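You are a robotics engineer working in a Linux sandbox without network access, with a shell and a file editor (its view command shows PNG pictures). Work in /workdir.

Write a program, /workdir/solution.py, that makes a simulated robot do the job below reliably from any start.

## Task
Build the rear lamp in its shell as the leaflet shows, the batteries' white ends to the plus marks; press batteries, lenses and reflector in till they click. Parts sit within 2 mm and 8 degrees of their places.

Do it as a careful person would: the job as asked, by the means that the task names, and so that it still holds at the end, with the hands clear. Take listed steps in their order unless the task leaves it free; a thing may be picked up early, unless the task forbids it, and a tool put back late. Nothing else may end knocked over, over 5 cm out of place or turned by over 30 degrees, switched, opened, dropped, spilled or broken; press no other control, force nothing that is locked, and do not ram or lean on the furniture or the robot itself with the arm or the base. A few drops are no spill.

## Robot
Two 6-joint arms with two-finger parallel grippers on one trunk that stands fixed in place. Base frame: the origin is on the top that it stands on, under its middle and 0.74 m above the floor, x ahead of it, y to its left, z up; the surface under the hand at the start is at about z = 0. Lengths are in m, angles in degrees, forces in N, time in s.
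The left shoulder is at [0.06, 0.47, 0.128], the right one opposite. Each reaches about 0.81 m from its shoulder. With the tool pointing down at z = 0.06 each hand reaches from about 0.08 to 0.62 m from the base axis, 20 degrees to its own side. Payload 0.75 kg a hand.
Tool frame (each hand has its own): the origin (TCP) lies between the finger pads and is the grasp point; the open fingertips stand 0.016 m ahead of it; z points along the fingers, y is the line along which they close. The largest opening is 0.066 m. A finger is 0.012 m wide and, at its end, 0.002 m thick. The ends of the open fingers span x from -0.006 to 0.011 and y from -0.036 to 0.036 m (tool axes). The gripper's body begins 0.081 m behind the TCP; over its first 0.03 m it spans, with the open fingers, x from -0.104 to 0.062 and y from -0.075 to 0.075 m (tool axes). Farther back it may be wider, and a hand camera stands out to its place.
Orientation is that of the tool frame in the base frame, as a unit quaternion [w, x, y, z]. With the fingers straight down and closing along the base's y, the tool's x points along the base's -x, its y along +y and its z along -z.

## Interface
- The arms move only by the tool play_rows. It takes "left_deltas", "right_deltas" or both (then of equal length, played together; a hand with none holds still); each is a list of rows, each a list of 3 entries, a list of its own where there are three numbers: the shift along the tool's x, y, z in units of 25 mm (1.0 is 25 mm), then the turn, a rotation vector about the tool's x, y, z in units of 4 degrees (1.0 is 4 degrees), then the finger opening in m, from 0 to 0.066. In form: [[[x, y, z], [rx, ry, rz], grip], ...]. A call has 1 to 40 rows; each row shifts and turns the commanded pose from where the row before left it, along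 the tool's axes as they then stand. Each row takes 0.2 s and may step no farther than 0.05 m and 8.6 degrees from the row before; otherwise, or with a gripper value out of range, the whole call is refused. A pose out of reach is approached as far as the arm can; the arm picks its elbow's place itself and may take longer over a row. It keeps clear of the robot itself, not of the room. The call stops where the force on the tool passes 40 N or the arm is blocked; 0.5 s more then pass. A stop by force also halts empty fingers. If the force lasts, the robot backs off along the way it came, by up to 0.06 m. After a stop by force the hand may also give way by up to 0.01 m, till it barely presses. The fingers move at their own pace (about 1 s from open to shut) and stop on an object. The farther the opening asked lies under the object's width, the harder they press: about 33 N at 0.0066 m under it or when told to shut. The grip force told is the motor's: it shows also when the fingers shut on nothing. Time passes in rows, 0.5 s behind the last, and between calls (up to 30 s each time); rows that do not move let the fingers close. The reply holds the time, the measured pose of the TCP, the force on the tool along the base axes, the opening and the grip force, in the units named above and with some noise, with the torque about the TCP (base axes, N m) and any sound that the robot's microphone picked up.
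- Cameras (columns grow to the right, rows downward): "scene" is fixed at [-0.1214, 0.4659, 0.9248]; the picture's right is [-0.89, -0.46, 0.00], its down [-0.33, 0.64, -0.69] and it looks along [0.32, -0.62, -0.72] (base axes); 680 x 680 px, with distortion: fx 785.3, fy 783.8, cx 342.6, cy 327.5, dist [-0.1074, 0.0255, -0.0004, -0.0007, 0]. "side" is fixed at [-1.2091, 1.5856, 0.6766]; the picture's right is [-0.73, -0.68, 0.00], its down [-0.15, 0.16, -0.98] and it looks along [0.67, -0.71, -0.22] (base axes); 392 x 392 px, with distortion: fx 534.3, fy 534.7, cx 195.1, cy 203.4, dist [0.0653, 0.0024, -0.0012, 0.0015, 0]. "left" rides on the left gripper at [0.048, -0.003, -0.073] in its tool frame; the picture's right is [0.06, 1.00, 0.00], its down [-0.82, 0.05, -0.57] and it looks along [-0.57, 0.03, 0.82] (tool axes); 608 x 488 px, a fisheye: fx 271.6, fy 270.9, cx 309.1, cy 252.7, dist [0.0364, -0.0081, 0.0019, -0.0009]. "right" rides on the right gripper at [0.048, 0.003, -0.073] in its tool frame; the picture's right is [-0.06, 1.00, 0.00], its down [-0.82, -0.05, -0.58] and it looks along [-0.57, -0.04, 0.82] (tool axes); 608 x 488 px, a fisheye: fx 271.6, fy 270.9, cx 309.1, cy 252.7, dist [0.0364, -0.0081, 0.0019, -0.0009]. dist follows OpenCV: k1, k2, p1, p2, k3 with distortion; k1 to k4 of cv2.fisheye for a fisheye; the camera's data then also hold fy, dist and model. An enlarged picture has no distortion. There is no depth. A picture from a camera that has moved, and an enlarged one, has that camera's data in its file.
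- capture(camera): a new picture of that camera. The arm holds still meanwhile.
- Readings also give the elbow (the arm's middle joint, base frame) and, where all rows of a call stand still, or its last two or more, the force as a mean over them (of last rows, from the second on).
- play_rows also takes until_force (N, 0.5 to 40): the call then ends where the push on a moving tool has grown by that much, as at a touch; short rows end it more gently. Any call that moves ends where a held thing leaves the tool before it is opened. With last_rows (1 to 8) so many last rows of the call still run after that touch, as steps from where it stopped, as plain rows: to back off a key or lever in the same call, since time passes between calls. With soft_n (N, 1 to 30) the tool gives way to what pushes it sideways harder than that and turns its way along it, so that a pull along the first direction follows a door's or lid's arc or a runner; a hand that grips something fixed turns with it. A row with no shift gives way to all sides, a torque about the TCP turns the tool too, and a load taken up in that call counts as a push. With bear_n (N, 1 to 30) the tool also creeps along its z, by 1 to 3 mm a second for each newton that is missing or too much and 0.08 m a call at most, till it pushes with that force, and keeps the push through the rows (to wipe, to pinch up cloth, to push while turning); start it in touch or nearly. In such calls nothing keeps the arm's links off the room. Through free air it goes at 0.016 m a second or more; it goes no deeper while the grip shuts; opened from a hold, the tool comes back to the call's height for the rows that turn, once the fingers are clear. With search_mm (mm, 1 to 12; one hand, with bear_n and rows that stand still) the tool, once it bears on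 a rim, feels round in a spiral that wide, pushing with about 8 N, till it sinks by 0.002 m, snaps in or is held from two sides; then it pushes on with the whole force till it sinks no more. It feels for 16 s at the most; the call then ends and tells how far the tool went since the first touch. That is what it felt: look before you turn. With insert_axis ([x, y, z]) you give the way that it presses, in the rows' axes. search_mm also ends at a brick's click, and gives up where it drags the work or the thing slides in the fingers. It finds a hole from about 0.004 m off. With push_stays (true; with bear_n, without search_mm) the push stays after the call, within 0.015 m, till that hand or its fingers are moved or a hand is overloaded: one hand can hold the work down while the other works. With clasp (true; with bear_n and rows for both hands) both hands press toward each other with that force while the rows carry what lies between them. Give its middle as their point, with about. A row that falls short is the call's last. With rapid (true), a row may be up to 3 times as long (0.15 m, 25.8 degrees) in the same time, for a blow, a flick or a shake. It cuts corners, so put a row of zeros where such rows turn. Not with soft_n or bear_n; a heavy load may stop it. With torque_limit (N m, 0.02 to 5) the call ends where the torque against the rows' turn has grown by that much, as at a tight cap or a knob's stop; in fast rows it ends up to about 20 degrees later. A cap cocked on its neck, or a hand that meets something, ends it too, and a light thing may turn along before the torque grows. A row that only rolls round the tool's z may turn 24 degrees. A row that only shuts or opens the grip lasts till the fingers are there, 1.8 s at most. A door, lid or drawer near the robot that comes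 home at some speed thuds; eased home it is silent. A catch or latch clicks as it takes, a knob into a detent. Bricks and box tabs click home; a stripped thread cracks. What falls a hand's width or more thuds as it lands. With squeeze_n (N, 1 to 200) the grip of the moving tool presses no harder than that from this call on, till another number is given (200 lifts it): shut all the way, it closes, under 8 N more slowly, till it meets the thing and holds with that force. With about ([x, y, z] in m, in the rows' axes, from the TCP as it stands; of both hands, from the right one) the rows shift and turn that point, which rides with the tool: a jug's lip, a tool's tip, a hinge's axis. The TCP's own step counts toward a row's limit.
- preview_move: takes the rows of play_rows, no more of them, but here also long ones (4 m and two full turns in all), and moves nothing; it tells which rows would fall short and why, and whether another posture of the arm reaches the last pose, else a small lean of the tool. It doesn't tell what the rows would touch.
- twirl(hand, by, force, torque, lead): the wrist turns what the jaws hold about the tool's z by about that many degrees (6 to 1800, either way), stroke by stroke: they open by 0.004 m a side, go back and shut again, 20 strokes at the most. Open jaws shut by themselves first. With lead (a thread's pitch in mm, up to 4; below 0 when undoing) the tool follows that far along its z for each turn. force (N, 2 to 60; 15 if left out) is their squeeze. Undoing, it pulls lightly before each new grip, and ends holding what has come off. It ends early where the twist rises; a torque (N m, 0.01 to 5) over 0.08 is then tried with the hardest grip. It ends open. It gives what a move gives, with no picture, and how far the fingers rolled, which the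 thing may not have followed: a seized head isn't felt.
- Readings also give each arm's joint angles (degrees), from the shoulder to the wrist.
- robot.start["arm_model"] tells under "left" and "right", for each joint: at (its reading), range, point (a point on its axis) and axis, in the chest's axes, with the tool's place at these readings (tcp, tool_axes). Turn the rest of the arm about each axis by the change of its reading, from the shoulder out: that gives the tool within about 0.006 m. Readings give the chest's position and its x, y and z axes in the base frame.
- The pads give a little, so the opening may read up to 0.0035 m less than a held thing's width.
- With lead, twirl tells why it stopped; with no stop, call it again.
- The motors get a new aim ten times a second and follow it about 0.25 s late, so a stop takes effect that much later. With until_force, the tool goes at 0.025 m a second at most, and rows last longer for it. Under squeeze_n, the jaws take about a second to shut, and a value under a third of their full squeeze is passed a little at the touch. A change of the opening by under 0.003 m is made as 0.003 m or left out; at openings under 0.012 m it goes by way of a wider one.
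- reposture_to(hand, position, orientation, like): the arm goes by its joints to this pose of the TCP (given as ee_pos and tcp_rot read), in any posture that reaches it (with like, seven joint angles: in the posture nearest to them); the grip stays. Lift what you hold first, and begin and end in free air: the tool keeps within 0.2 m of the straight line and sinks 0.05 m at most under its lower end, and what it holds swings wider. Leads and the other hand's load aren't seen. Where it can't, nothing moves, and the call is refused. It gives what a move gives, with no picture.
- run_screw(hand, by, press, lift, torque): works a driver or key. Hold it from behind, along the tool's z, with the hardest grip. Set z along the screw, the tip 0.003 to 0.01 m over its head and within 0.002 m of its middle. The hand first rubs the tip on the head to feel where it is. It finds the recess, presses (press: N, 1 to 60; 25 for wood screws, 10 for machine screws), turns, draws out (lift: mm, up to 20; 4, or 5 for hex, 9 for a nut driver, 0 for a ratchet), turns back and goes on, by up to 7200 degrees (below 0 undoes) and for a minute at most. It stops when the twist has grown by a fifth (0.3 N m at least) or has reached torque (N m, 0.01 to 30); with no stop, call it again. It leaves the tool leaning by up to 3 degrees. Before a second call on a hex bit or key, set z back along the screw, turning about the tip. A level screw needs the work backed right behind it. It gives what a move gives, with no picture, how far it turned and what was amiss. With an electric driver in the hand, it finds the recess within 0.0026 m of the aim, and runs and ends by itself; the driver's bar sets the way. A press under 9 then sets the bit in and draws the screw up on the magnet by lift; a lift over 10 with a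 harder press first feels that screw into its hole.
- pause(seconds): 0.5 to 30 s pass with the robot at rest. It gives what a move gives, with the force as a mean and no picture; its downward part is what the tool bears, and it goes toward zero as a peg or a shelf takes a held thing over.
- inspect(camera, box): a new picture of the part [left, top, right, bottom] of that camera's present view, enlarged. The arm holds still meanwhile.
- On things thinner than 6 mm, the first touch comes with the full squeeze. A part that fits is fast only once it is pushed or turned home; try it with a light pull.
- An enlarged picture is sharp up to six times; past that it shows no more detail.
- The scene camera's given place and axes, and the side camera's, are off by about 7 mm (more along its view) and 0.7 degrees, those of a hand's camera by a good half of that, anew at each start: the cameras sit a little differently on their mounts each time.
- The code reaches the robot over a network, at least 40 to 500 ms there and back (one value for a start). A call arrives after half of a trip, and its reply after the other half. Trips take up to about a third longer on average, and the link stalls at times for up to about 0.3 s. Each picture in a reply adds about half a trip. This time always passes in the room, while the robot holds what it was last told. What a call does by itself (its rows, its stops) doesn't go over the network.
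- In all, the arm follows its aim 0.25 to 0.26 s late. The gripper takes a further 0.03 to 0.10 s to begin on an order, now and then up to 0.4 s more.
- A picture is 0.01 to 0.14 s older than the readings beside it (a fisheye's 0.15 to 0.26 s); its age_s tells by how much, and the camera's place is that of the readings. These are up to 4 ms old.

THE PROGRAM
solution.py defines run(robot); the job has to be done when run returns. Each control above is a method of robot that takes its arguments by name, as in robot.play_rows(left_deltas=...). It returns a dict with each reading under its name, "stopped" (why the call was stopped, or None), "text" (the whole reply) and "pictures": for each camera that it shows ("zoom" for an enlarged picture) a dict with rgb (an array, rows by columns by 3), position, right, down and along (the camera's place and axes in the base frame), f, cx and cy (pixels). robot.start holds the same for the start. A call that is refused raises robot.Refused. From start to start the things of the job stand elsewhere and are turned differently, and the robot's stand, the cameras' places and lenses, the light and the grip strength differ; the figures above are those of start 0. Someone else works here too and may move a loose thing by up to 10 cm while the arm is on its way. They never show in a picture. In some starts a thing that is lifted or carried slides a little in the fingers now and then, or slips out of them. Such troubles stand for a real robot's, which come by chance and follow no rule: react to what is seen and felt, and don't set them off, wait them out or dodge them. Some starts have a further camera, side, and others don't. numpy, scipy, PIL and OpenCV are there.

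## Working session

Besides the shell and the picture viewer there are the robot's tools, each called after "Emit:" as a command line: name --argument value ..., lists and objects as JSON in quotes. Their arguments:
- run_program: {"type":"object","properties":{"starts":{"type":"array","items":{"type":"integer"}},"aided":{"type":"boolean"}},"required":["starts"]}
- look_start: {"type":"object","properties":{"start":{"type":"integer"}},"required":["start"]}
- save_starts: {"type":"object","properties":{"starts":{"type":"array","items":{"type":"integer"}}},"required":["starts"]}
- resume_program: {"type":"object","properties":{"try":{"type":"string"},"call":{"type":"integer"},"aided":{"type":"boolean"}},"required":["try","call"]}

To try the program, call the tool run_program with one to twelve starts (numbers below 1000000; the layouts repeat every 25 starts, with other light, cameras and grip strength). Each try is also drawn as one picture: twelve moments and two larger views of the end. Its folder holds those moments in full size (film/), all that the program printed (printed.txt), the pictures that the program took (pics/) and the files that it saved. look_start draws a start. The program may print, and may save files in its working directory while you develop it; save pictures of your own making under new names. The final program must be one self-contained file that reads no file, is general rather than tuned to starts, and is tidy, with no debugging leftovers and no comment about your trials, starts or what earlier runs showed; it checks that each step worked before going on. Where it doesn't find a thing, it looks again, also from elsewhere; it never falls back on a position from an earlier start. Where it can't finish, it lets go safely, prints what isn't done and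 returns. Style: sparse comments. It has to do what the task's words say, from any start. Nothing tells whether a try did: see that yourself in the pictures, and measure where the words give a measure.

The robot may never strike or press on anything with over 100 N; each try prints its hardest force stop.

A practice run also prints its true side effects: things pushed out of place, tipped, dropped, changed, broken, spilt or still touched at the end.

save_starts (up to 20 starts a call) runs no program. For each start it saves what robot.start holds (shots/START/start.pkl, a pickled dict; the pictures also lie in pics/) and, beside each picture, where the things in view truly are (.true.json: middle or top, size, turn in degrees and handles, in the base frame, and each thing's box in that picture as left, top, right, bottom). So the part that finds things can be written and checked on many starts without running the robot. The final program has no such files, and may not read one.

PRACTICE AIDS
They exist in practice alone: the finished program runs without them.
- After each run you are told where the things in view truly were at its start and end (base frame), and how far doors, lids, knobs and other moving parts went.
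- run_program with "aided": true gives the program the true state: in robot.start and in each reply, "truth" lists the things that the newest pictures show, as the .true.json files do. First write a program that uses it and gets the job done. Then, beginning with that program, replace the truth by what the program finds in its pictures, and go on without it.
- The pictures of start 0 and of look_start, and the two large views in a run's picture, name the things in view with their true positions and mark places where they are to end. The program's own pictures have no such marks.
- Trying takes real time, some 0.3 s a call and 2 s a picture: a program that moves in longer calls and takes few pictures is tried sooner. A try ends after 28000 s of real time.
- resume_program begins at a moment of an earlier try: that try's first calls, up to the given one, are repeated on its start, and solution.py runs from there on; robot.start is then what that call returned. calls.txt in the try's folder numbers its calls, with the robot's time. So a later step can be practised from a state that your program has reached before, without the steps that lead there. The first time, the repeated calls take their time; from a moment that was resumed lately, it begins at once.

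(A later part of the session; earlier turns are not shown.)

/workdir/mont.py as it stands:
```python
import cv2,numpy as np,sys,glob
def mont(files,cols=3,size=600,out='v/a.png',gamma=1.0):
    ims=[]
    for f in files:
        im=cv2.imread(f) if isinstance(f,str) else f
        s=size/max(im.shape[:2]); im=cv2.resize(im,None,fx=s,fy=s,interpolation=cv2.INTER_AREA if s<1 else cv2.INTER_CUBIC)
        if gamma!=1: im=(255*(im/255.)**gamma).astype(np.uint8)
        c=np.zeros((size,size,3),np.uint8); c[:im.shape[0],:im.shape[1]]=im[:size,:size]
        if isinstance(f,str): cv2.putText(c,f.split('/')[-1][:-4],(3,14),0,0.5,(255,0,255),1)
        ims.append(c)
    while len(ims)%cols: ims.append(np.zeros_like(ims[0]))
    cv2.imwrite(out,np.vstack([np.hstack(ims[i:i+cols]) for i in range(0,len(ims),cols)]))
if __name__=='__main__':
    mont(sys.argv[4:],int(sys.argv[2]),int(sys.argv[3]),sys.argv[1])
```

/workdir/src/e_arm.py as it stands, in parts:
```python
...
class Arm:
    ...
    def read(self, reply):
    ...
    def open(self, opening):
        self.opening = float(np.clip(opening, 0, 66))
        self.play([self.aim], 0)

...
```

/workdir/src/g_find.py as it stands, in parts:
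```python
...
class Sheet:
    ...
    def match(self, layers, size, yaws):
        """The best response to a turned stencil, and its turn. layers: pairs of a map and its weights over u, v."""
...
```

Emit:
run_program --starts '[231]'

```text
start 231: the program ran to its end; ended at 920 s after 567 calls; force stops 0; side effects: none; picture: runs/070_start231/film.png
truly, at the start (base frame, m): circuit board middle [0.205, -0.034, 0.01], turned 38.0 degrees; mirror cup middle [0.391, -0.229, 0.009], turned -144.0 degrees; mirror cup middle [0.122, -0.089, 0.005], turned 42.0 degrees; lamp button middle [0.245, -0.325, 0.01], turned -89.0 degrees; battery middle [0.219, -0.364, 0.014], turned -90.0 degrees; side lens middle [0.259, -0.256, 0.007], turned 61.0 degrees; battery middle [0.315, -0.363, 0.009], turned -113.0 degrees; side lens middle [0.261, -0.187, 0.007], turned 42.0 degrees; lamp lens middle [0.419, -0.131, 0.015], turned -95.0 degrees; reflector middle [0.051, -0.275, 0.011], turned 97.0 degrees; new jockey wheel middle [0.238, 0.355, 0.015], turned -90.0 degrees; cage plate middle [0.44, 0.222, 0.014], turned -90.0 degrees; new jockey wheel middle [0.238, 0.27, 0.015], turned -90.0 degrees; leaflet middle [0.586, -0.268, 0.133], turned -89.0 degrees; leaflet middle [0.629, 0.25, 0.133], turned -90.0 degrees; lamp shell middle [0.33, -0.21, 0.012], turned -90.0 degrees
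truly, at the end (base frame, m): circuit board middle [0.344, -0.21, 0.018], turned -90.0 degrees; mirror cup middle [0.344, -0.188, 0.019], turned -172.0 degrees; mirror cup middle [0.345, -0.232, 0.019], turned 116.0 degrees; lamp button middle [0.344, -0.21, 0.027], turned -165.0 degrees; battery middle [0.317, -0.186, 0.017], turned -90.0 degrees; side lens middle [0.33, -0.149, 0.018], turned 90.0 degrees; battery middle [0.317, -0.235, 0.016], turned -90.0 degrees; side lens middle [0.331, -0.272, 0.018], turned -90.0 degrees; lamp lens middle [0.344, -0.21, 0.018], turned -90.0 degrees; reflector middle [0.317, -0.21, 0.018], turned -90.0 degrees; lamp shell middle [0.33, -0.21, 0.012], turned -90.0 degrees; leaflet middle [0.586, -0.268, 0.133], turned -89.0 degrees; new jockey wheel middle [0.238, 0.355, 0.015], turned -90.0 degrees; cage plate middle [0.44, 0.222, 0.014], turned -90.0 degrees; new jockey wheel middle [0.238, 0.27, 0.015], turned -90.0 degrees; scrap tray middle [0.295, 0.082, 0.011], turned -90.0 degrees
The rear lamp is built.
```

```bash
cd /workdir; cp old/final4.py solution.py; grep -n "reflector" runs/070_start231/log.txt | head; awk '/reflector \[/{f=1} f' runs/070_start231/log.txt | cut -c1-170 | grep -v preview | sed -n 1,110p
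```

```text
27: 18   saw reflector [  38.73 -272.96   10.45] 0.72
28: 18   saw reflector [ 405.34 -127.85   12.9 ] 0.67
29: 18   saw reflector [267.83  50.63  15.06] 0.39
30: 18   saw reflector [299.48 108.61  12.09] 0.08
359: 92 reflector [  39.1  -272.98   10.95] cost 1.06 tilt 14.02
414:105   fitted 0.66 [-0.35  0.04  2.17  0.38 -0.21  0.35] reflector
415:105   fitted 0.67 [-0.3   0.05  2.23  0.3  -0.53  0.23] reflector
431:106   fitted 0.66 [-0.11  0.06  1.1   0.05 -0.35  0.23] reflector
432:106   fitted 0.62 [-1.13  0.83  2.64 -1.08 -0.11 -0.61] reflector
 18   saw reflector [  38.73 -272.96   10.45] 0.72
 18   saw reflector [ 405.34 -127.85   12.9 ] 0.67
 18   saw reflector [267.83  50.63  15.06] 0.39
 18   saw reflector [299.48 108.61  12.09] 0.08
 18   saw circuit board [193.03 -31.6    6.79] 0.58
 18   saw side lens [ 250.24 -185.75    3.87] 0.72
 18   saw side lens [ 246.45 -254.54    6.6 ] 0.62
 18   saw battery [ 303.5  -361.3     3.72] 0.80
 18   saw battery [ 205.97 -362.06    9.95] 0.78
 18   saw battery [211.92 -12.92   4.89] 0.12
 18   saw battery [168.72 -45.98   7.69] 0.10
 18   saw button [ 232.69 -323.18    8.11] 0.69
 18   saw mirror cup [110.31 -86.34   5.51] 0.53
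 18   saw mirror cup [ 380.19 -225.72    5.08] 0.39
 18   saw mirror cup [ 249.71 -367.59    4.37] 0.22
 18   saw mirror cup [ 249.46 -337.11    4.44] 0.21
 18   saw mirror cup [ 337.62 -131.16    6.42] 0.15
 18   saw mirror cup [ 357.95 -133.61    6.1 ] 0.15
 19   ways [(0.27, [-0.0, -0.0, 1.0]), (0.1, [-0.0, -0.0, 1.0])]
 19 circuit board [193.   -31.69   6.92] cost 0.05 tilt 0.46
 20   over 0.81 [-0.05 -0.18  0.09 -0.02  0.45 -0.01]
 20   at [-0.93 -0.06 -1.59 -0.18 -0.14  0.04] [0.3 1.4 2.7]
 20   at [-1.12  0.93  0.04 -0.02  0.21  0.1 ] [-0.6  2.   2.3]
 20   at [-0.02  0.65  0.73  0.04  0.18 -0.02] [-1.7 -7.   0.7]
 20   width 10.90 32.20 [ 0.1   0.14  1.02  0.02  0.12 -0.01]
 21   held 0.81 [ 0.44  0.01 -0.17 -0.06 -0.06  0.02]
 21   held 0.81 [ 0.45  0.01 -0.17 -0.06 -0.06  0.02]
 21   held 0.81 [ 0.45  0.01 -0.18 -0.06 -0.06  0.02]
 22   shell 0.65 [-0.29 -0.25 -0.78 -0.01  0.03 -0.15]
 23   held 0.78 [ 0.05 -0.01 -0.33  0.07  0.24  0.05]
 23   held 0.78 [ 0.05 -0.   -0.34  0.06  0.25  0.05]
 23   held 0.78 [ 0.05 -0.   -0.34  0.06  0.25  0.05]
 23     low 24.85 [-0.5   1.46  0.25  0.1   0.2 ] [-2.1 -0.9  1. ]
 23     low 22.41 [-1.11  1.05 -0.01  0.44  0.03] [0.  0.1 2.8]
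 23     low 20.93 [ 0.9   0.53 -0.04 -0.24 -0.47] [1.  0.3 3.3]
 23     low 18.73 [-0.36  0.4   0.    0.06 -0.02] [0.8 0.6 4. ]
 23     low 17.09 [-0.14  0.89  0.05  0.05 -0.03] [-0.1 -0.1  3.4]
 23     low 14.45 [-0.12  0.5   0.19 -0.17 -0.02] [0.4 1.1 3.3]
 24   shell 0.70 [ 0.06 -0.06 -0.1  -0.    0.03 -0.03]
 25   held 0.79 [ 0.01 -0.02 -0.07 -0.02  0.05  0.07]
 25   held 0.79 [ 0.02 -0.02 -0.07 -0.02  0.06  0.07]
 25   held 0.79 [ 0.02 -0.02 -0.07 -0.02  0.06  0.07]
 25     low 13.84 [-0.44  0.27  0.13 -0.15 -0.21] [0.4 1.1 3.3]
 25     low 12.11 [ 0.31  0.42  0.12 -0.2   0.33] [1.8 2.  3.8]
 25     low 9.76 [ 0.21 -0.37 -0.13 -0.16  0.02] [0.2 1.6 2.2]
 25     low 7.74 [ 0.34 -0.54 -0.05 -0.22 -0.02] [1.8 1.7 4.1]
 25     low 7.74 [ 0.34 -0.54 -0.05 -0.22 -0.02] [1.8 1.7 4.1]
 25     low 5.19 [-0.33 -0.1  -0.    0.09  0.11] [-0.2 -0.9  2.4]
 25     low 2.59 [-0.57 -0.32  0.02  0.41 -0.2 ] [ 0.  -0.1  3.8]
 25     low 0.21 [ 0.55  0.85  0.13  0.19 -0.26] [1.7 0.3 5.9]
 26   held 0.78 [-0.03 -0.01  0.11  0.09 -0.15 -0.05]
 26   held 0.78 [-0.03 -0.01  0.11  0.09 -0.15 -0.05]
 26   held 0.78 [-0.03 -0.01  0.11  0.09 -0.15 -0.05]
 26   engaged [0.39 0.11 0.51] [0.55 0.86 0.1 ]
 26     low 0.21 [0. 0. 0. 0. 0.] [1.7 0.3 5.9]
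 27   shell 0.82 [ 0.68  0.65  0.09 -0.04  0.06 -0.06]
 27   fitted 0.72 [ 0.07  0.35 -0.05  0.19 -0.94 -0.07] circuit board
 27   fitted 0.72 [ 0.11  0.35 -0.08  0.2  -1.33 -0.06] circuit board
 28   ways [(0.28, [-0.0, -0.0, 1.0])]
 28 mirror cup [110.12 -86.86   4.24] cost 0.02 tilt 0.12
 29   over 0.72 [ 0.22  0.18 -0.06 -0.07  0.16  0.  ]
 29   at [ 0.23  1.05 -0.29 -0.09  0.14  0.14] [0.7 1.5 3.9]
 29   at [0.25 1.51 1.56 0.29 0.09 0.14] [-0.2 -6.1 -0.3]
 29   at [-0.07 -0.76 -0.88 -0.02  0.14  0.14] [-0.2  2.9 -3.9]
 29   at [ 0.51 -1.46 -2.15 -0.4  -0.37  0.04] [ 1.3  6.8 -2.3]
 29   at [-0.77 -0.2  -0.08  0.04  0.06 -0.18] [0.4 1.  3. ]
 29   width 14.10 33.70 [-0.57  0.23  0.88  0.18  0.04 -0.3 ]
 30   held 0.78 [-0.16  0.02  0.09 -0.03 -0.03 -0.  ]
 30   held 0.78 [-0.17  0.02  0.11 -0.03 -0.05 -0.  ]
 30   held 0.78 [-0.17  0.02  0.11 -0.03 -0.05 -0.  ]
 31   shell 0.78 [ 0.24  0.23  0.16  0.    0.02 -0.05]
 32   held 0.79 [ 0.05  0.02 -0.12 -0.06 -0.08 -0.  ]
 32   held 0.79 [ 0.06  0.02 -0.14 -0.06 -0.08 -0.  ]
 32   held 0.79 [ 0.06  0.02 -0.14 -0.06 -0.08 -0.  ]
 32     low 22.09 [-0.24  0.09  0.08 -0.07  0.16] [-0.3  0.9 -4.1]
 32     low 20.46 [ 0.66  0.51  0.24 -0.21 -0.13] [0.8 1.  3.7]
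 32     low 15.82 [ 0.03 -0.1  -0.17  0.24 -0.2 ] [-4.  -2.4  1.2]
 32     low 15.56 [ 1.1   0.71  0.01  0.02 -0.14] [0.5 1.7 2.7]
 32     low 13.22 [ 0.15  0.28  0.11 -0.11  0.07] [4.  1.4 2.5]
 33   shell 0.76 [ 0.48  0.65  0.16  0.03  0.03 -0.07]
 34   held 0.74 [-0.09 -0.    0.16 -0.03  0.02  0.  ]
 34   held 0.74 [-0.11 -0.01  0.19 -0.06  0.03  0.  ]
 34   held 0.74 [-0.11 -0.01  0.2  -0.06  0.02  0.  ]
 34     low 13.06 [-0.07 -0.23  0.11 -0.15  0.09] [4.  1.4 2.5]
 34     low 10.60 [-0.69 -0.06 -0.03  0.05  0.13] [-1.4 -0.6  1.4]
 34     low 9.32 [-0.69 -0.27 -0.05  0.06  0.11] [0.6 0.7 2.8]
 34     low 8.14 [-0.99  0.21 -0.09  0.13  0.09] [ 1.6 -0.2  2.1]
 34     low 8.14 [-0.99  0.21 -0.09  0.13  0.09] [ 1.6 -0.2  2.1]
 34     low 5.89 [-0.18  0.6   0.06 -0.11  0.1 ] [1.6 0.7 3.2]
 34     low 3.58 [ 0.05  0.27  0.04 -0.12  0.08] [-0.2 -0.8  2.5]
 34     low 1.44 [-0.06  0.21 -0.07 -0.03  0.1 ] [-0.1  0.   3.6]
 34     low -0.41 [-0.55  0.22 -0.04  0.32 -0.17] [-1.2 -2.3  2.2]
 35   held 0.71 [-0.05  0.02  0.06 -0.06 -0.2  -0.  ]
 35   held 0.71 [-0.06  0.02  0.07 -0.06 -0.22 -0.  ]
 35   held 0.71 [-0.06  0.02  0.07 -0.06 -0.22 -0.  ]
 35   engaged [0.09 0.1  0.11] [-0.52  0.19 -0.47]
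 35     low -0.41 [0. 0. 0. 0. 0.] [-1.2 -2.3  2.2]
 36   shell 0.82 [ 0.44  0.52 -0.04 -0.05  0.06  0.02]
 36   fitted 0.70 [ 0.02  0.38 -0.1  -0.   -0.91 -0.16] circuit board
 36   fitted 0.70 [ 0.07  0.38 -0.13 -0.02 -1.36 -0.15] circuit board
 37   shell 0.83 [ 0.85  0.46  0.14 -0.07  0.05  0.02]
 38   fitted 0.86 [-0.16  0.36  0.28  0.14 -0.26  0.  ] mirror cup
 38   fitted 0.86 [-0.15  0.36  0.28  0.14 -0.33  0.  ] mirror cup
 39   ways [(0.29, [-0.0, 0.0, 1.0])]
 39 mirror cup [ 378.42 -227.5     8.12] cost 0.02 tilt 0.58
 40   over 0.72 [-0.05  0.17  0.23  0.28 -0.2   0.  ]
 40   at [-0.46  0.42 -1.09  0.03 -0.1  -0.1 ] [-0.1  0.4  2.5]
 40   at [-0.59  0.2  -0.46 -0.02 -0.08  0.01] [2.1 0.6 3.1]
 40   width 14.10 33.30 [-0.6   0.22 -0.06 -0.04 -0.03  0.12]
 41   held 0.65 [ 0.28  0.04  0.07 -0.12  0.26  0.  ]
```

```bash
cd /workdir; sed -n 378,432p runs/070_start231/log.txt | cut -c1-150 | grep -v "held\|preview"
```

```text
 98     low 23.06 [-0.55  0.78 -0.59 -0.06  0.75] [-2.7 -0.9  0. ]
 98     low 20.96 [ 0.21  1.21 -0.08 -0.09  0.33] [-1.3 -0.7  1.3]
 98     low 18.62 [ 0.06 -0.23 -0.07 -0.08 -0.09] [1.9 2.1 2.5]
 98     low 18.19 [ 0.6  -0.37  0.02 -0.21 -0.2 ] [1.  0.1 4.2]
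 98     low 16.04 [-0.71 -0.23  0.12  0.19 -0.07] [1.8 1.4 3.3]
 98     low 12.60 [-0.61 -1.26 -0.21  0.14  0.17] [-0.2 -0.2  3. ]
 98     low 11.08 [-0.19 -0.81 -0.21  0.09  0.14] [-0.1 -1.7  2.7]
 98     low 9.50 [ 0.73  1.43  0.39 -0.19  0.01] [0.2 0.9 3.5]
 98     low 20.54 [-0.42  0.6   0.46 -0.3   0.13] [ 0.4  0.7 -6.4]
 98     low 17.78 [-0.29  0.06  0.02  0.11 -0.19] [-3.4 -4.4 -1. ]
 98     low 15.63 [ 0.28 -1.12 -0.39 -0.06  0.39] [-0.7 -0.5  3.3]
 98     low 14.40 [ 1.15  0.41  0.01 -0.29 -0.02] [1.8 2.1 2.4]
 98     low 12.34 [ 0.91  0.42 -0.02 -0.08 -0.15] [0.1 0.6 1.7]
 98     low 10.18 [ 0.57 -0.12 -0.18  0.   -0.06] [0.8 1.7 4. ]
 98     low 10.18 [ 0.57 -0.12 -0.18  0.   -0.06] [0.8 1.7 4. ]
 98     low 8.49 [ 0.38  0.03 -0.08 -0.06  0.16] [0.  1.3 4.6]
 98     low 5.83 [-0.43  0.45  0.07  0.18 -0.11] [2.1 0.5 3.7]
 98     low 4.13 [-0.38  0.42  0.22 -0.02  0.14] [0.5 1.3 4.1]
 98     low 3.49 [-0.53  0.15  0.25 -0.12  0.07] [1.  1.9 4. ]
 99   engaged [0.4  0.7  3.23] [-0.59 -0.93  3.42]
 99     low 3.49 [ 0.  0. -0.  0. -0.] [1.  1.9 4. ]
 99 LETGO before [-14.55   0.41  21.49] 23.00 [1.  1.9 4. ]
100    shell 0.84 [-0.5  -0.25  0.34 -0.16 -0.99 -0.28]
100 LETGO relaxed [-14.82   0.74  21.65] 23.00 [ 1.3  2.  -1.6]
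101    shell 0.81 [-0.6  -0.3   0.13 -0.26 -0.53 -0.26]
101 LETGO open [-15.69   0.83  21.64] 25.90 [ 1.9  1.6 -0.9]
102    shell 0.51 [-0.54 -0.21  0.03 -0.06  0.15  0.18]
102 LETGO up7 [-15.98  -0.1   30.25] 25.90 [ 0.4  0.4 -3.9]
103    shell 0.52 [-0.53 -0.19 -0.04 -0.19  0.53  0.21]
103 LETGO up23 [-17.84  -1.57  43.72] 33.90 [-0.4  0.6 -5.8]
104    shell 0.58 [-0.77 -0.5   0.3   0.41  0.45  0.19]
105   shell 0.57 [ 0.13  0.21 -0.15 -0.   -0.    0.02]
105   fitted 0.66 [-0.35  0.04  2.17  0.38 -0.21  0.35] reflector
105   fitted 0.67 [-0.3   0.05  2.23  0.3  -0.53  0.23] reflector
105     low 13.69 [-1.53  0.55  0.08  0.15 -0.15] [1.1 1.2 5.1]
105     low 10.56 [-0.36 -0.15  0.02  0.2  -0.16] [-0.6  0.2  3.6]
105     low 8.05 [ 0.41 -0.79 -0.25  0.1   0.02] [1.  0.  2.8]
105     low 5.10 [-0.04  0.33  0.16  0.08 -0.16] [1.8 2.  2.9]
105     low 2.69 [-0.07 -0.24 -0.11 -0.02  0.13] [-1.9 -1.3  2.5]
105     low 2.22 [-0.23 -0.24 -0.01  0.12 -0.04] [-1.1  0.1  3.6]
105     low -0.40 [ 0.73  0.26  0.1  -0.01 -0.06] [0.7 0.3 2.9]
105     low -1.31 [ 0.48  0.64  0.14 -0.03 -0.13] [1.2 1.1 5. ]
105     low -1.56 [ 0.84  0.92  0.23 -0.18 -0.09] [-2.2 -1.8  8.8]
105     low -1.77 [ 1.07  1.11  0.27 -0.24  0.03] [ 1.8  1.1 14. ]
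105     bear 12 [ 1.08  1.09 -1.51  0.37 -0.24  0.03] [-0.8 -0.7 19.3]
105     bear 16 [ 0.89  1.05 -1.78  0.48 -0.09  0.02] [ 0.5  0.9 21.6]
105    REPLY ['heard: snap'] None
105     bear 20 [ 0.79  0.92 -2.75  0.4  -0.05  0.08] [ 4.   3.9 27.5]
106   shell 0.59 [ 0.14  0.28  0.03 -0.    0.02  0.05]
106   fitted 0.66 [-0.11  0.06  1.1   0.05 -0.35  0.23] reflector
106   fitted 0.62 [-1.13  0.83  2.64 -1.08 -0.11 -0.61] reflector
```

```bash
cd /workdir; cat > probe.py <<'E'
import numpy as np
def run(robot):
    s = robot.start
    print({k: s[k] for k in ('right_ee_pos', 'right_width', 'right_wrist_force', 'right_finger_force') if k in s}, s.get('heard'))
    r = robot.inspect(camera='right', box=[210, 130, 410, 330])
    print([(t['name'], t['centre'], t.get('tilt')) for t in r.get('truth', []) if t['name'] in ('lamp shell', 'reflector', 'lamp lens')])
E
cp probe.py solution.py
```

```text
(no output)
```

Emit:
resume_program --try "069_start231" --call 365 --aided true

```text
start 231: the program ran to its end; ended at 588 s after 1 calls; force stops 0; side effects: lamp reflector is still touched; lamp lens is still touched; picture: runs/071_start231/film.png
truly, at the start (base frame, m): circuit board middle [0.205, -0.034, 0.01], turned 38.0 degrees; mirror cup middle [0.391, -0.229, 0.009], turned -144.0 degrees; mirror cup middle [0.122, -0.089, 0.005], turned 42.0 degrees; lamp button middle [0.245, -0.325, 0.01], turned -89.0 degrees; battery middle [0.219, -0.364, 0.014], turned -90.0 degrees; side lens middle [0.259, -0.256, 0.007], turned 61.0 degrees; battery middle [0.315, -0.363, 0.009], turned -113.0 degrees; side lens middle [0.261, -0.187, 0.007], turned 42.0 degrees; lamp lens middle [0.419, -0.131, 0.015], turned -95.0 degrees; reflector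 middle [0.051, -0.275, 0.011], turned 97.0 degrees; new jockey wheel middle [0.238, 0.355, 0.015], turned -90.0 degrees; cage plate middle [0.44, 0.222, 0.014], turned -90.0 degrees; new jockey wheel middle [0.238, 0.27, 0.015], turned -90.0 degrees; leaflet middle [0.586, -0.268, 0.133], turned -89.0 degrees; leaflet middle [0.629, 0.25, 0.133], turned -90.0 degrees; lamp shell middle [0.33, -0.21, 0.012], turned -90.0 degrees
truly, at the end (base frame, m): circuit board middle [0.344, -0.209, 0.018], turned -90.0 degrees; mirror cup middle [0.343, -0.187, 0.019], turned -172.0 degrees; mirror cup middle [0.344, -0.231, 0.019], turned 132.0 degrees; lamp button middle [0.344, -0.209, 0.027], turned -164.0 degrees; battery middle [0.316, -0.185, 0.017], turned -89.0 degrees; side lens middle [0.259, -0.256, 0.007], turned 61.0 degrees; battery middle [0.317, -0.234, 0.017], turned -90.0 degrees; side lens middle [0.258, -0.11, 0.007], turned 46.0 degrees; lamp lens middle [0.344, -0.21, 0.018], turned -90.0 degrees; reflector middle [0.316, -0.21, 0.021], turned -90.0 degrees; lamp shell middle [0.33, -0.21, 0.012], turned -90.0 degrees; leaflet middle [0.586, -0.268, 0.133], turned -89.0 degrees; new jockey wheel middle [0.238, 0.355, 0.015], turned -90.0 degrees; scrap tray middle [0.295, 0.082, 0.011], turned -90.0 degrees; worn jockey wheel middle [0.47, 0.053, 0.003], turned -90.0 degrees; cage plate middle [0.44, 0.222, 0.014], turned -90.0 degrees
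{'right_ee_pos': [0.3135, -0.2097, 0.0395], 'right_width': 0.0259, 'right_wrist_force': [0.8, 1.2, -1.3], 'right_finger_force': 0.1} None
[('lamp lens', [0.344, -0.21, 0.018], 1), ('reflector', [0.316, -0.21, 0.021], 1), ('lamp shell', [0.33, -0.21, 0.012], 0)]
```

Emit:
resume_program --try "069_start231" --call 366 --aided true

```text
start 231: the program ran to its end; ended at 590 s after 1 calls; force stops 0; side effects: none; picture: runs/072_start231/film.png
truly, at the start (base frame, m): circuit board middle [0.205, -0.034, 0.01], turned 38.0 degrees; mirror cup middle [0.391, -0.229, 0.009], turned -144.0 degrees; mirror cup middle [0.122, -0.089, 0.005], turned 42.0 degrees; lamp button middle [0.245, -0.325, 0.01], turned -89.0 degrees; battery middle [0.219, -0.364, 0.014], turned -90.0 degrees; side lens middle [0.259, -0.256, 0.007], turned 61.0 degrees; battery middle [0.315, -0.363, 0.009], turned -113.0 degrees; side lens middle [0.261, -0.187, 0.007], turned 42.0 degrees; lamp lens middle [0.419, -0.131, 0.015], turned -95.0 degrees; reflector middle [0.051, -0.275, 0.011], turned 97.0 degrees; new jockey wheel middle [0.238, 0.355, 0.015], turned -90.0 degrees; cage plate middle [0.44, 0.222, 0.014], turned -90.0 degrees; new jockey wheel middle [0.238, 0.27, 0.015], turned -90.0 degrees; leaflet middle [0.586, -0.268, 0.133], turned -89.0 degrees; leaflet middle [0.629, 0.25, 0.133], turned -90.0 degrees; lamp shell middle [0.33, -0.21, 0.012], turned -90.0 degrees
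truly, at the end (base frame, m): circuit board middle [0.343, -0.21, 0.022], turned -89.0 degrees; lamp button middle [0.343, -0.21, 0.03], turned -164.0 degrees; side lens middle [0.259, -0.256, 0.007], turned 61.0 degrees; side lens middle [0.258, -0.11, 0.007], turned 46.0 degrees; lamp lens middle [0.343, -0.21, 0.022], turned -89.0 degrees; reflector middle [0.315, -0.211, 0.025], turned -89.0 degrees; lamp shell middle [0.329, -0.21, 0.016], turned -89.0 degrees; leaflet middle [0.586, -0.268, 0.133], turned -89.0 degrees; new jockey wheel middle [0.238, 0.355, 0.015], turned -90.0 degrees; scrap tray middle [0.295, 0.082, 0.011], turned -90.0 degrees; cage plate middle [0.44, 0.222, 0.014], turned -90.0 degrees; worn jockey wheel middle [0.47, 0.053, 0.003], turned -90.0 degrees; new jockey wheel middle [0.238, 0.27, 0.015], turned -90.0 degrees; leaflet middle [0.629, 0.25, 0.133], turned -90.0 degrees; thumb nut middle [0.277, 0.188, 0.013], turned -90.0 degrees; worn jockey wheel middle [0.47, 0.115, 0.003], turned -90.0 degrees
{'right_ee_pos': [0.3129, -0.2116, 0.0475], 'right_width': 0.0261, 'right_wrist_force': [0.2, 0.9, -6.2], 'right_finger_force': 0.1} None
[('lamp lens', [0.343, -0.21, 0.022], 3), ('reflector', [0.315, -0.211, 0.025], 2), ('lamp shell', [0.329, -0.21, 0.016], 3)]
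```

Emit:
resume_program --try "069_start231" --call 367 --aided true

```text
start 231: the program ran to its end; ended at 591 s after 1 calls; force stops 0; side effects: none; picture: runs/073_start231/film.png
truly, at the start (base frame, m): circuit board middle [0.205, -0.034, 0.01], turned 38.0 degrees; mirror cup middle [0.391, -0.229, 0.009], turned -144.0 degrees; mirror cup middle [0.122, -0.089, 0.005], turned 42.0 degrees; lamp button middle [0.245, -0.325, 0.01], turned -89.0 degrees; battery middle [0.219, -0.364, 0.014], turned -90.0 degrees; side lens middle [0.259, -0.256, 0.007], turned 61.0 degrees; battery middle [0.315, -0.363, 0.009], turned -113.0 degrees; side lens middle [0.261, -0.187, 0.007], turned 42.0 degrees; lamp lens middle [0.419, -0.131, 0.015], turned -95.0 degrees; reflector middle [0.051, -0.275, 0.011], turned 97.0 degrees; new jockey wheel middle [0.238, 0.355, 0.015], turned -90.0 degrees; cage plate middle [0.44, 0.222, 0.014], turned -90.0 degrees; new jockey wheel middle [0.238, 0.27, 0.015], turned -90.0 degrees; leaflet middle [0.586, -0.268, 0.133], turned -89.0 degrees; leaflet middle [0.629, 0.25, 0.133], turned -90.0 degrees; lamp shell middle [0.33, -0.21, 0.012], turned -90.0 degrees
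truly, at the end (base frame, m): lamp button middle [0.346, -0.209, 0.028], turned -164.0 degrees; side lens middle [0.259, -0.256, 0.007], turned 61.0 degrees; side lens middle [0.258, -0.11, 0.007], turned 46.0 degrees; lamp lens middle [0.345, -0.21, 0.02], turned -89.0 degrees; reflector middle [0.317, -0.21, 0.024], turned -90.0 degrees; lamp shell middle [0.33, -0.21, 0.015], turned -89.0 degrees; leaflet middle [0.586, -0.268, 0.133], turned -89.0 degrees; new jockey wheel middle [0.238, 0.355, 0.015], turned -90.0 degrees; scrap tray middle [0.295, 0.082, 0.011], turned -90.0 degrees; cage plate middle [0.44, 0.222, 0.014], turned -90.0 degrees; new jockey wheel middle [0.238, 0.27, 0.015], turned -90.0 degrees; worn jockey wheel middle [0.47, 0.053, 0.003], turned -90.0 degrees; leaflet middle [0.629, 0.25, 0.133], turned -90.0 degrees; thumb nut middle [0.277, 0.188, 0.013], turned -90.0 degrees; worn jockey wheel middle [0.47, 0.115, 0.003], turned -90.0 degrees; sixteen-tooth cog middle [0.168, 0.71, 0.021], turned -90.0 degrees
{'right_ee_pos': [0.3133, -0.211, 0.0625], 'right_width': 0.0341, 'right_wrist_force': [0.0, 0.9, -6.1], 'right_finger_force': 0.1} None
[('lamp lens', [0.345, -0.21, 0.02], 7), ('reflector', [0.317, -0.21, 0.024], 7), ('lamp shell', [0.33, -0.21, 0.015], 7)]
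```

```bash
cd /workdir; cp old/final4.py solution.py; ls runs | tail -4
```

```text
070_start231
071_start231
072_start231
073_start231
```

```bash
cd /workdir; cat src/b_fit.py | sed -n 1,60p; grep -n "FINGER_T\|^CAMERA\|^GRIP\|^TIP" src/*.py | head; for r in 071 072 073; do ls runs/${r}_start231/pics | tail -2; done
```

```text
# ---------------------------------------------------------------- edge models and their fit to a picture

class Shape:
    """Edges to look for in a picture, and convex solids that hide edges."""

    def __init__(self, step):
        self.step, self.parts, self.rods, self.domes, self.solids = step, [], [], [], []

    def line(self, a, b, weight=1.0):
        a, b = np.array(a, float), np.array(b, float)
        n = max(1, round(norm(b - a) / self.step))
        self.parts.append(np.c_[a + np.outer((np.arange(n) + 0.5) / n, b - a), np.tile(unit(b - a), (n, 1)), [weight] * n])

    def loop(self, corners, weight=1.0):
        for a, b in zip(corners, np.roll(corners, -1, 0)):
            self.line(a, b, weight)

    def rect(self, x0, x1, y0, y1, z, weight=1.0):
        self.loop([(x0, y0, z), (x1, y0, z), (x1, y1, z), (x0, y1, z)], weight)

    def circle(self, centre, r, weight=1.0, start=0, span=360):
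        n = max(round(span / 30), round(np.radians(span) * r / self.step))
        t = np.radians(start + span * (np.arange(n) + 0.5) / n)
        out = np.c_[np.cos(t), np.sin(t), 0 * t]
        self.parts.append(np.c_[centre + r * out, np.cross(Z, out), [weight] * n])

    def hull(self, corners):
        planes = np.unique(ConvexHull(corners).equations.round(6), axis=0)
        self.solids.append(planes)

    def block(self, x0, x1, y0, y1, z0, z1):
        (x0, x1), (y0, y1) = sorted((x0, x1)), sorted((y0, y1))
        self.solids.append(np.c_[np.r_[np.eye(3), -np.eye(3)], [-x1, -y1, -z1, x0, y0, z0]])

    def box(self, x0, x1, y0, y1, z0, z1, top=1.0, sides=1.0, foot=1.0):
        self.block(x0, x1, y0, y1, z0, z1)
        self.rect(x0, x1, y0, y1, z1, top)
        self.rect(x0, x1, y0, y1, z0, foot)
        for x in (x0, x1):
            for y in (y0, y1):
                self.line((x, y, z0), (x, y, z1), sides)

    def cylinder(self, x, y, r, z0, z1, weight=1.0):
        self.rods.append((np.array([x, y, z0]), np.array([x, y, z1]), r, weight))
        t = np.radians(np.arange(0, 360, 18))
        k = r * np.cos(np.radians(9))
        side = np.c_[np.cos(t), np.sin(t), 0 * t, -k - x * np.cos(t) - y * np.sin(t)]
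        self.solids.append(np.r_[side, [(0, 0, 1, -z1), (0, 0, -1, z0)]])

    def edges(self, eye):
        """Rows of point, tangent and weight, with the outlines of round bodies as seen from eye."""
        rims = Shape(self.step)
        for a, b, r, weight in self.rods:
            side = np.cross(unit(b - a), eye - a)
            sine = r / max(norm(side), r)
            for k in (-1, 1):
                out = r * (k * np.sqrt(1 - sine ** 2) * unit(side) + sine * np.cross(unit(side), unit(b - a)))
                rims.line(a + out, b + out, weight)
src/a_geom.py:31:FINGER_TIP = np.array([(5.15, -0.1, 0), (-5.15, -0.1, 0), (-5.15, 1.5, 0), (5.15, 1.5, 0)])
src/a_geom.py:32:FINGER_TAPER = np.array([(0.22, 0.075, -1), (-0.36, 0.095, -1), (-0.36, 0.36, -1), (0.21, 0.42, -1)])
src/a_geom.py:33:CAMERA = np.array([44.0, 0, -88.5])
src/c_models.py:43:    corners = FINGER_TIP + FINGER_TAPER * back + (0, opening / 2, 0)
src/f_plan.py:167:        tips = carry(G, FINGER_TIP[:2])[..., 2].min(-1) - abs(G[..., 2, 1]) * grasp.width / 2
411_zoom.json
411_zoom.png
413_zoom.json
413_zoom.png
414_zoom.json
414_zoom.png
```

```bash
cd /workdir; python3 mont.py v/a.png 3 520 $(for r in 071 072 073; do ls runs/${r}_start231/pics/*zoom.png | tail -1; done); cat runs/070_start231/pics/$(ls runs/070_start231/pics | grep json | sed -n 99p)
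```

```text
{"position": [0.3088, -0.182, 0.1469], "right": [0.9961, -0.0795, 0.0373], "down": [-0.0876, -0.9321, 0.3513], "along": [0.0069, -0.3532, -0.9355], "f": 535.4, "cx": 234.9, "cy": 466.0, "age_s": 0.164}
```

View /workdir/v/a.png

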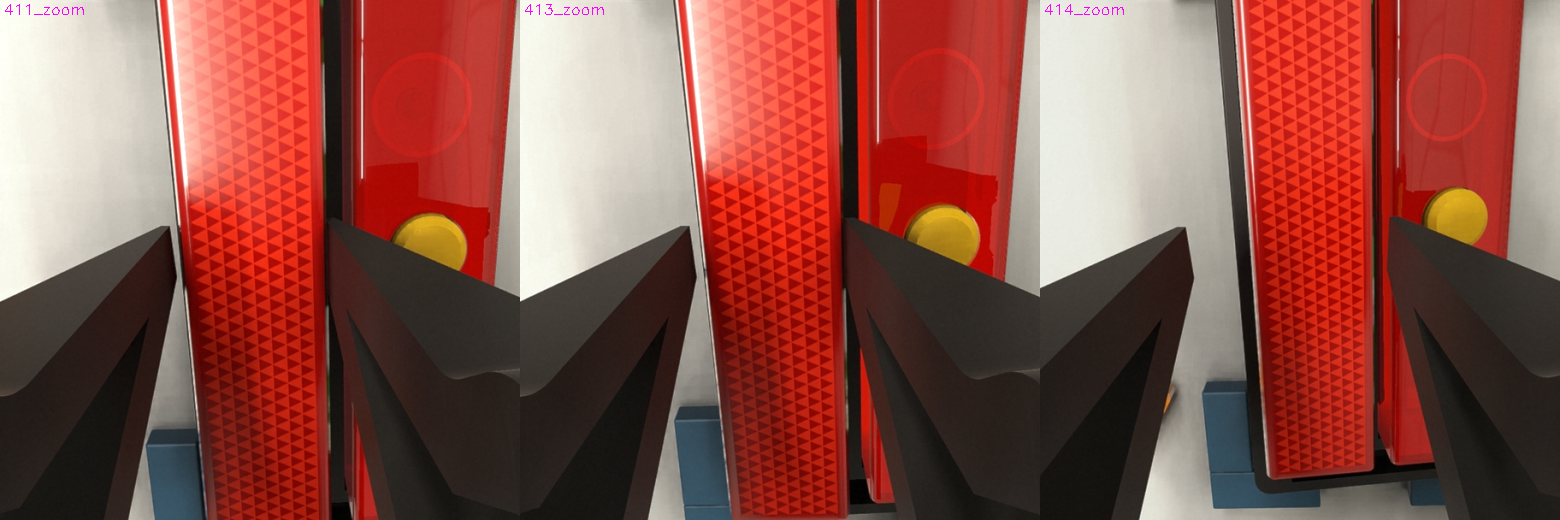

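```bash
cd /workdir; for f in $(ls runs/070_start231/pics | grep zoom.json | sed -n 99,108p); do echo $f $(cut -c1-40 runs/070_start231/pics/$f); done; for f in 388 394 407; do echo $f $(cut -c1-40 runs/069_start231/pics/${f}_zoom.json); done;  for r in 071 072 073; do cut -c1-40 $(ls runs/${r}_start231/pics/*zoom.json | tail -1); echo; done
python3 - <<'E'
import glob,re
import numpy as np
# release heights of the reflector in dev logs
for d in sorted(glob.glob('runs/06[2-7]_start*')):
    try: L=open(d+'/log.txt').read().split('\n')
    except: continue
    idx=[i for i,l in enumerate(L) if re.match(r'\s*\d+ reflector \[',l)]
    if not idx: continue
    seg=L[idx[-1]:]
    e=[i for i,l in enumerate(seg) if 'fitted' in l and 'reflector' in l]
    if not e: continue
    pre=seg[:e[0]]
    low=[l for l in pre if ' low ' in l][-1]
    w=[l for l in pre if ' width ' in l][-1]
    sh=[l for l in pre if ' shell ' in l][-1]
    print(d[-3:], seg[0].split('tilt')[1], low.split('low')[1][:6], w.split('[')[1][:18], '|', sh.split('shell')[1][:24], '|', seg[e[0]].split('fitted')[1][:24])
E
```

```text
396_zoom.json {"position": [0.3125, -0.1851, 0.1196],
397_zoom.json {"position": [0.3125, -0.1851, 0.1195],
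400_zoom.json {"position": [0.3125, -0.1849, 0.1199],
402_zoom.json {"position": [0.3111, -0.1849, 0.12], "r
404_zoom.json {"position": [0.3104, -0.1862, 0.1287],
406_zoom.json {"position": [0.3092, -0.187, 0.1421], "
408_zoom.json {"position": [0.2508, -0.1964, 0.1387],
426_zoom.json {"position": [0.2525, -0.1966, 0.1436],
428_zoom.json {"position": [0.239, -0.1701, 0.1312], "
431_zoom.json {"position": [0.2458, -0.1888, 0.2886],
388 {"position": [0.3107, -0.1826, 0.1482],
394 {"position": [0.3142, -0.1837, 0.1397],
407 {"position": [0.3139, -0.1838, 0.1182],
{"position": [0.3126, -0.1836, 0.1185], 

{"position": [0.3119, -0.1857, 0.1266], 

{"position": [0.3119, -0.1853, 0.1417], 

161  2.76  3.27   0.63  0.06 -0.09  |  0.56 [ 0.09  0.32 -0.15 |  0.70 [-0.46  0.12  2.46
162  7.84  4.61   0.21  0.54 -0.26  |  0.60 [ 0.49  0.47 -0.09 |  0.69 [-0.11  0.33  2.38
163  0.89  1.83   0.47  1.02 -0.22  |  0.54 [-0.1   0.71 -0.08 |  0.67 [-0.36 -0.07  2.28
164  0.62  4.20  -0.09  0.37  0.93  |  0.56 [-0.29  0.37  0.07 |  0.68 [-0.3   0.23  1.88
165  1.88  3.97  -1.88 -1.01 -1.51  |  0.60 [ 0.55 -0.44  0.04 |  0.69 [-0.27 -0.24  2.29
166  1.64  3.12   1.02  0.35  0.82  |  0.60 [ 0.24  0.65 -0.15 |  0.70 [ 0.08  0.11  2.04
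167  7.05  3.38  -1.13  0.25 -0.14  |  0.61 [ 0.41  0.42 -0.22 |  0.69 [ 0.15  0.25  2.52
168  5.15  2.60  0.2  0.61 0.97 0.0 |  0.58 [ 0.58  0.74  0.15 |  0.64 [-0.03  0.23  2.03
169  2.08  2.92  -0.59  0.24  0.69  |  0.57 [ 0.21  0.49 -0.29 |  0.68 [-0.39  0.22  2.62
170  11.19  2.28  -0.1  -0.83  1.04  |  0.54 [-0.22  0.51 -0.04 |  0.68 [-0.39 -0.31  2.34
171  2.93  2.72   0.86  0.14  0.68  |  0.60 [ 0.37  0.45  0.04 |  0.72 [-0.32 -0.28  2.29
172  17.11  2.88  -0.31  0.78 -0.32  |  0.57 [ 0.63 -0.25 -0.34 |  0.70 [-0.34  0.26  2.31
174  2.33  4.34  -1.4   0.3  -0.06  |  0.52 [-0.36 -0.04 -0.13 |  0.67 [-0.45 -0.13  2.77
186  0.71  3.70  -0.1   0.76  0.18  |  0.59 [ 0.65  0.14  0.05 |  0.69 [-0.26  0.28  2.03
191  2.08  2.36   0.47  0.47 -0.59  |  0.57 [-0.35  0.14  0.05 |  0.71 [-0.42  0.02  2.55
192  6.38  2.53  -0.3  -0.95 -0.36  |  0.63 [ 0.52  0.24 -0.44 |  0.68 [-0.2   0.17  2.17
193  4.03  3.18   0.39  0.4   0.61  |  0.60 [ 0.38  0.63  0.   |  0.66 [-0.37  0.16  2.3 
194  0.85  3.37  -0.44 -0.55 -0.08  |  0.56 [ 0.03  0.37 -0.09 |  0.70 [-0.3   0.22  1.99
197  16.15  4.09   0.88  0.16  0.68  |  0.56 [-0.01  0.03 -0.01 |  0.70 [-0.27 -0.12  1.93
198  7.31  3.12   0.09 -0.6  -0.18  |  0.61 [ 0.26 -0.49  0.13 |  0.67 [-0.38 -0.01  2.23
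202  1.98  1.58  -0.21  0.31  0.1   |  0.51 [-0.11 -0.06  0.19 |  0.63 [-0.49 -0.2   2.7 
204  1.28  2.27   0.57 -0.42  0.12  |  0.61 [ 0.64  0.25 -0.06 |  0.67 [-0.31  0.23  2.48
205  1.34  2.80  1.28 0.12 0.06 0.1 |  0.56 [ 0.05  0.22  0.11 |  0.69 [-0.39  0.23  2.14
208  20.34  2.34   0.48  0.15  0.64  |  0.60 [ 0.56  0.51  0.27 |  0.67 [-0.08  0.04  1.89
```

```bash
cd /workdir; cat > probe.py <<'E'
import numpy as np
def run(robot):
    def tell(r):
        t = robot.inspect(camera='right', box=[210, 130, 410, 330])
        print(r['right_ee_pos'], r['right_wrist_force'], r.get('heard'), [(t['name'], t['centre'], t.get('tilt')) for t in t.get('truth', []) if t['name'] in ('lamp shell', 'reflector')])
    r = robot.play_rows(right_deltas=[[[0, 0, 0], [0, 0, 0], 0.004]] * 6)
    tell(r)
    for k in range(9):
        r = robot.play_rows(right_deltas=[[[-0.025, 0, 0.075], [0, 0, 0], 0.004]] * 2 + [[[0, 0, 0], [0, 0, 0], 0.004]] * 2)
        tell(r)
        if r['right_wrist_force'][2] > 25: break
E
cp probe.py solution.py
```

```text
(no output)
```

Emit:
resume_program --try "069_start231" --call 367 --aided true

```text
start 231: the program ran to its end; ended at 607 s after 20 calls; force stops 0; side effects: lamp reflector is still touched; picture: runs/074_start231/film.png
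truly, at the start (base frame, m): circuit board middle [0.205, -0.034, 0.01], turned 38.0 degrees; mirror cup middle [0.391, -0.229, 0.009], turned -144.0 degrees; mirror cup middle [0.122, -0.089, 0.005], turned 42.0 degrees; lamp button middle [0.245, -0.325, 0.01], turned -89.0 degrees; battery middle [0.219, -0.364, 0.014], turned -90.0 degrees; side lens middle [0.259, -0.256, 0.007], turned 61.0 degrees; battery middle [0.315, -0.363, 0.009], turned -113.0 degrees; side lens middle [0.261, -0.187, 0.007], turned 42.0 degrees; lamp lens middle [0.419, -0.131, 0.015], turned -95.0 degrees; reflector middle [0.051, -0.275, 0.011], turned 97.0 degrees; new jockey wheel middle [0.238, 0.355, 0.015], turned -90.0 degrees; cage plate middle [0.44, 0.222, 0.014], turned -90.0 degrees; new jockey wheel middle [0.238, 0.27, 0.015], turned -90.0 degrees; leaflet middle [0.586, -0.268, 0.133], turned -89.0 degrees; leaflet middle [0.629, 0.25, 0.133], turned -90.0 degrees; lamp shell middle [0.33, -0.21, 0.012], turned -90.0 degrees
truly, at the end (base frame, m): circuit board middle [0.344, -0.209, 0.018], turned -90.0 degrees; lamp button middle [0.344, -0.209, 0.027], turned -164.0 degrees; side lens middle [0.259, -0.256, 0.007], turned 61.0 degrees; side lens middle [0.258, -0.11, 0.007], turned 46.0 degrees; lamp lens middle [0.344, -0.209, 0.018], turned -90.0 degrees; reflector middle [0.317, -0.209, 0.018], turned -90.0 degrees; lamp shell middle [0.331, -0.209, 0.011], turned -90.0 degrees; leaflet middle [0.586, -0.268, 0.133], turned -89.0 degrees; new jockey wheel middle [0.238, 0.355, 0.015], turned -90.0 degrees; scrap tray middle [0.295, 0.082, 0.011], turned -90.0 degrees; worn jockey wheel middle [0.47, 0.053, 0.003], turned -90.0 degrees; cage plate middle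 [0.44, 0.222, 0.014], turned -90.0 degrees; new jockey wheel middle [0.238, 0.27, 0.015], turned -90.0 degrees; leaflet middle [0.629, 0.25, 0.133], turned -90.0 degrees; thumb nut middle [0.277, 0.188, 0.013], turned -90.0 degrees; worn jockey wheel middle [0.47, 0.115, 0.003], turned -90.0 degrees
[0.3145, -0.2106, 0.0645] [-1.2, -1.1, -3.8] None [('reflector', [0.317, -0.21, 0.024], 7), ('lamp shell', [0.33, -0.21, 0.015], 7)]
[0.3158, -0.2098, 0.0647] [0.8, 0.8, 1.2] None [('reflector', [0.317, -0.21, 0.024], 7), ('lamp shell', [0.33, -0.21, 0.015], 7)]
[0.3174, -0.209, 0.0647] [1.3, 1.6, 3.0] None [('reflector', [0.317, -0.21, 0.024], 7), ('lamp shell', [0.33, -0.21, 0.015], 7)]
[0.3185, -0.2082, 0.0606] [0.5, 0.7, 3.1] None [('reflector', [0.317, -0.21, 0.024], 7), ('lamp shell', [0.33, -0.21, 0.015], 7)]
[0.3186, -0.2083, 0.058] [1.3, 1.2, 4.0] None [('reflector', [0.317, -0.21, 0.024], 7), ('lamp shell', [0.33, -0.21, 0.015], 7)]
[0.3186, -0.2094, 0.0537] [0.6, 1.2, 3.4] None [('reflector', [0.317, -0.21, 0.024], 7), ('lamp shell', [0.33, -0.21, 0.015], 7)]
[0.3189, -0.2089, 0.0499] [0.9, 1.3, 3.9] None [('reflector', [0.317, -0.209, 0.019], 0), ('lamp shell', [0.331, -0.21, 0.012], 0)]
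[0.3191, -0.2096, 0.0466] [0.7, 1.1, 5.2] None [('reflector', [0.317, -0.209, 0.019], 0), ('lamp shell', [0.331, -0.209, 0.012], 0)]
[0.3195, -0.2092, 0.0457] [-3.0, -3.9, 14.8] None [('reflector', [0.317, -0.209, 0.019], 0), ('lamp shell', [0.331, -0.209, 0.011], 0)]
[0.3198, -0.2091, 0.0443] [-6.0, -6.8, 22.4] snap [('reflector', [0.317, -0.209, 0.018], 0), ('lamp shell', [0.331, -0.209, 0.011], 0)]
```

```bash
cd /workdir; cp old/final4.py solution.py
```

```text
(no output)
```

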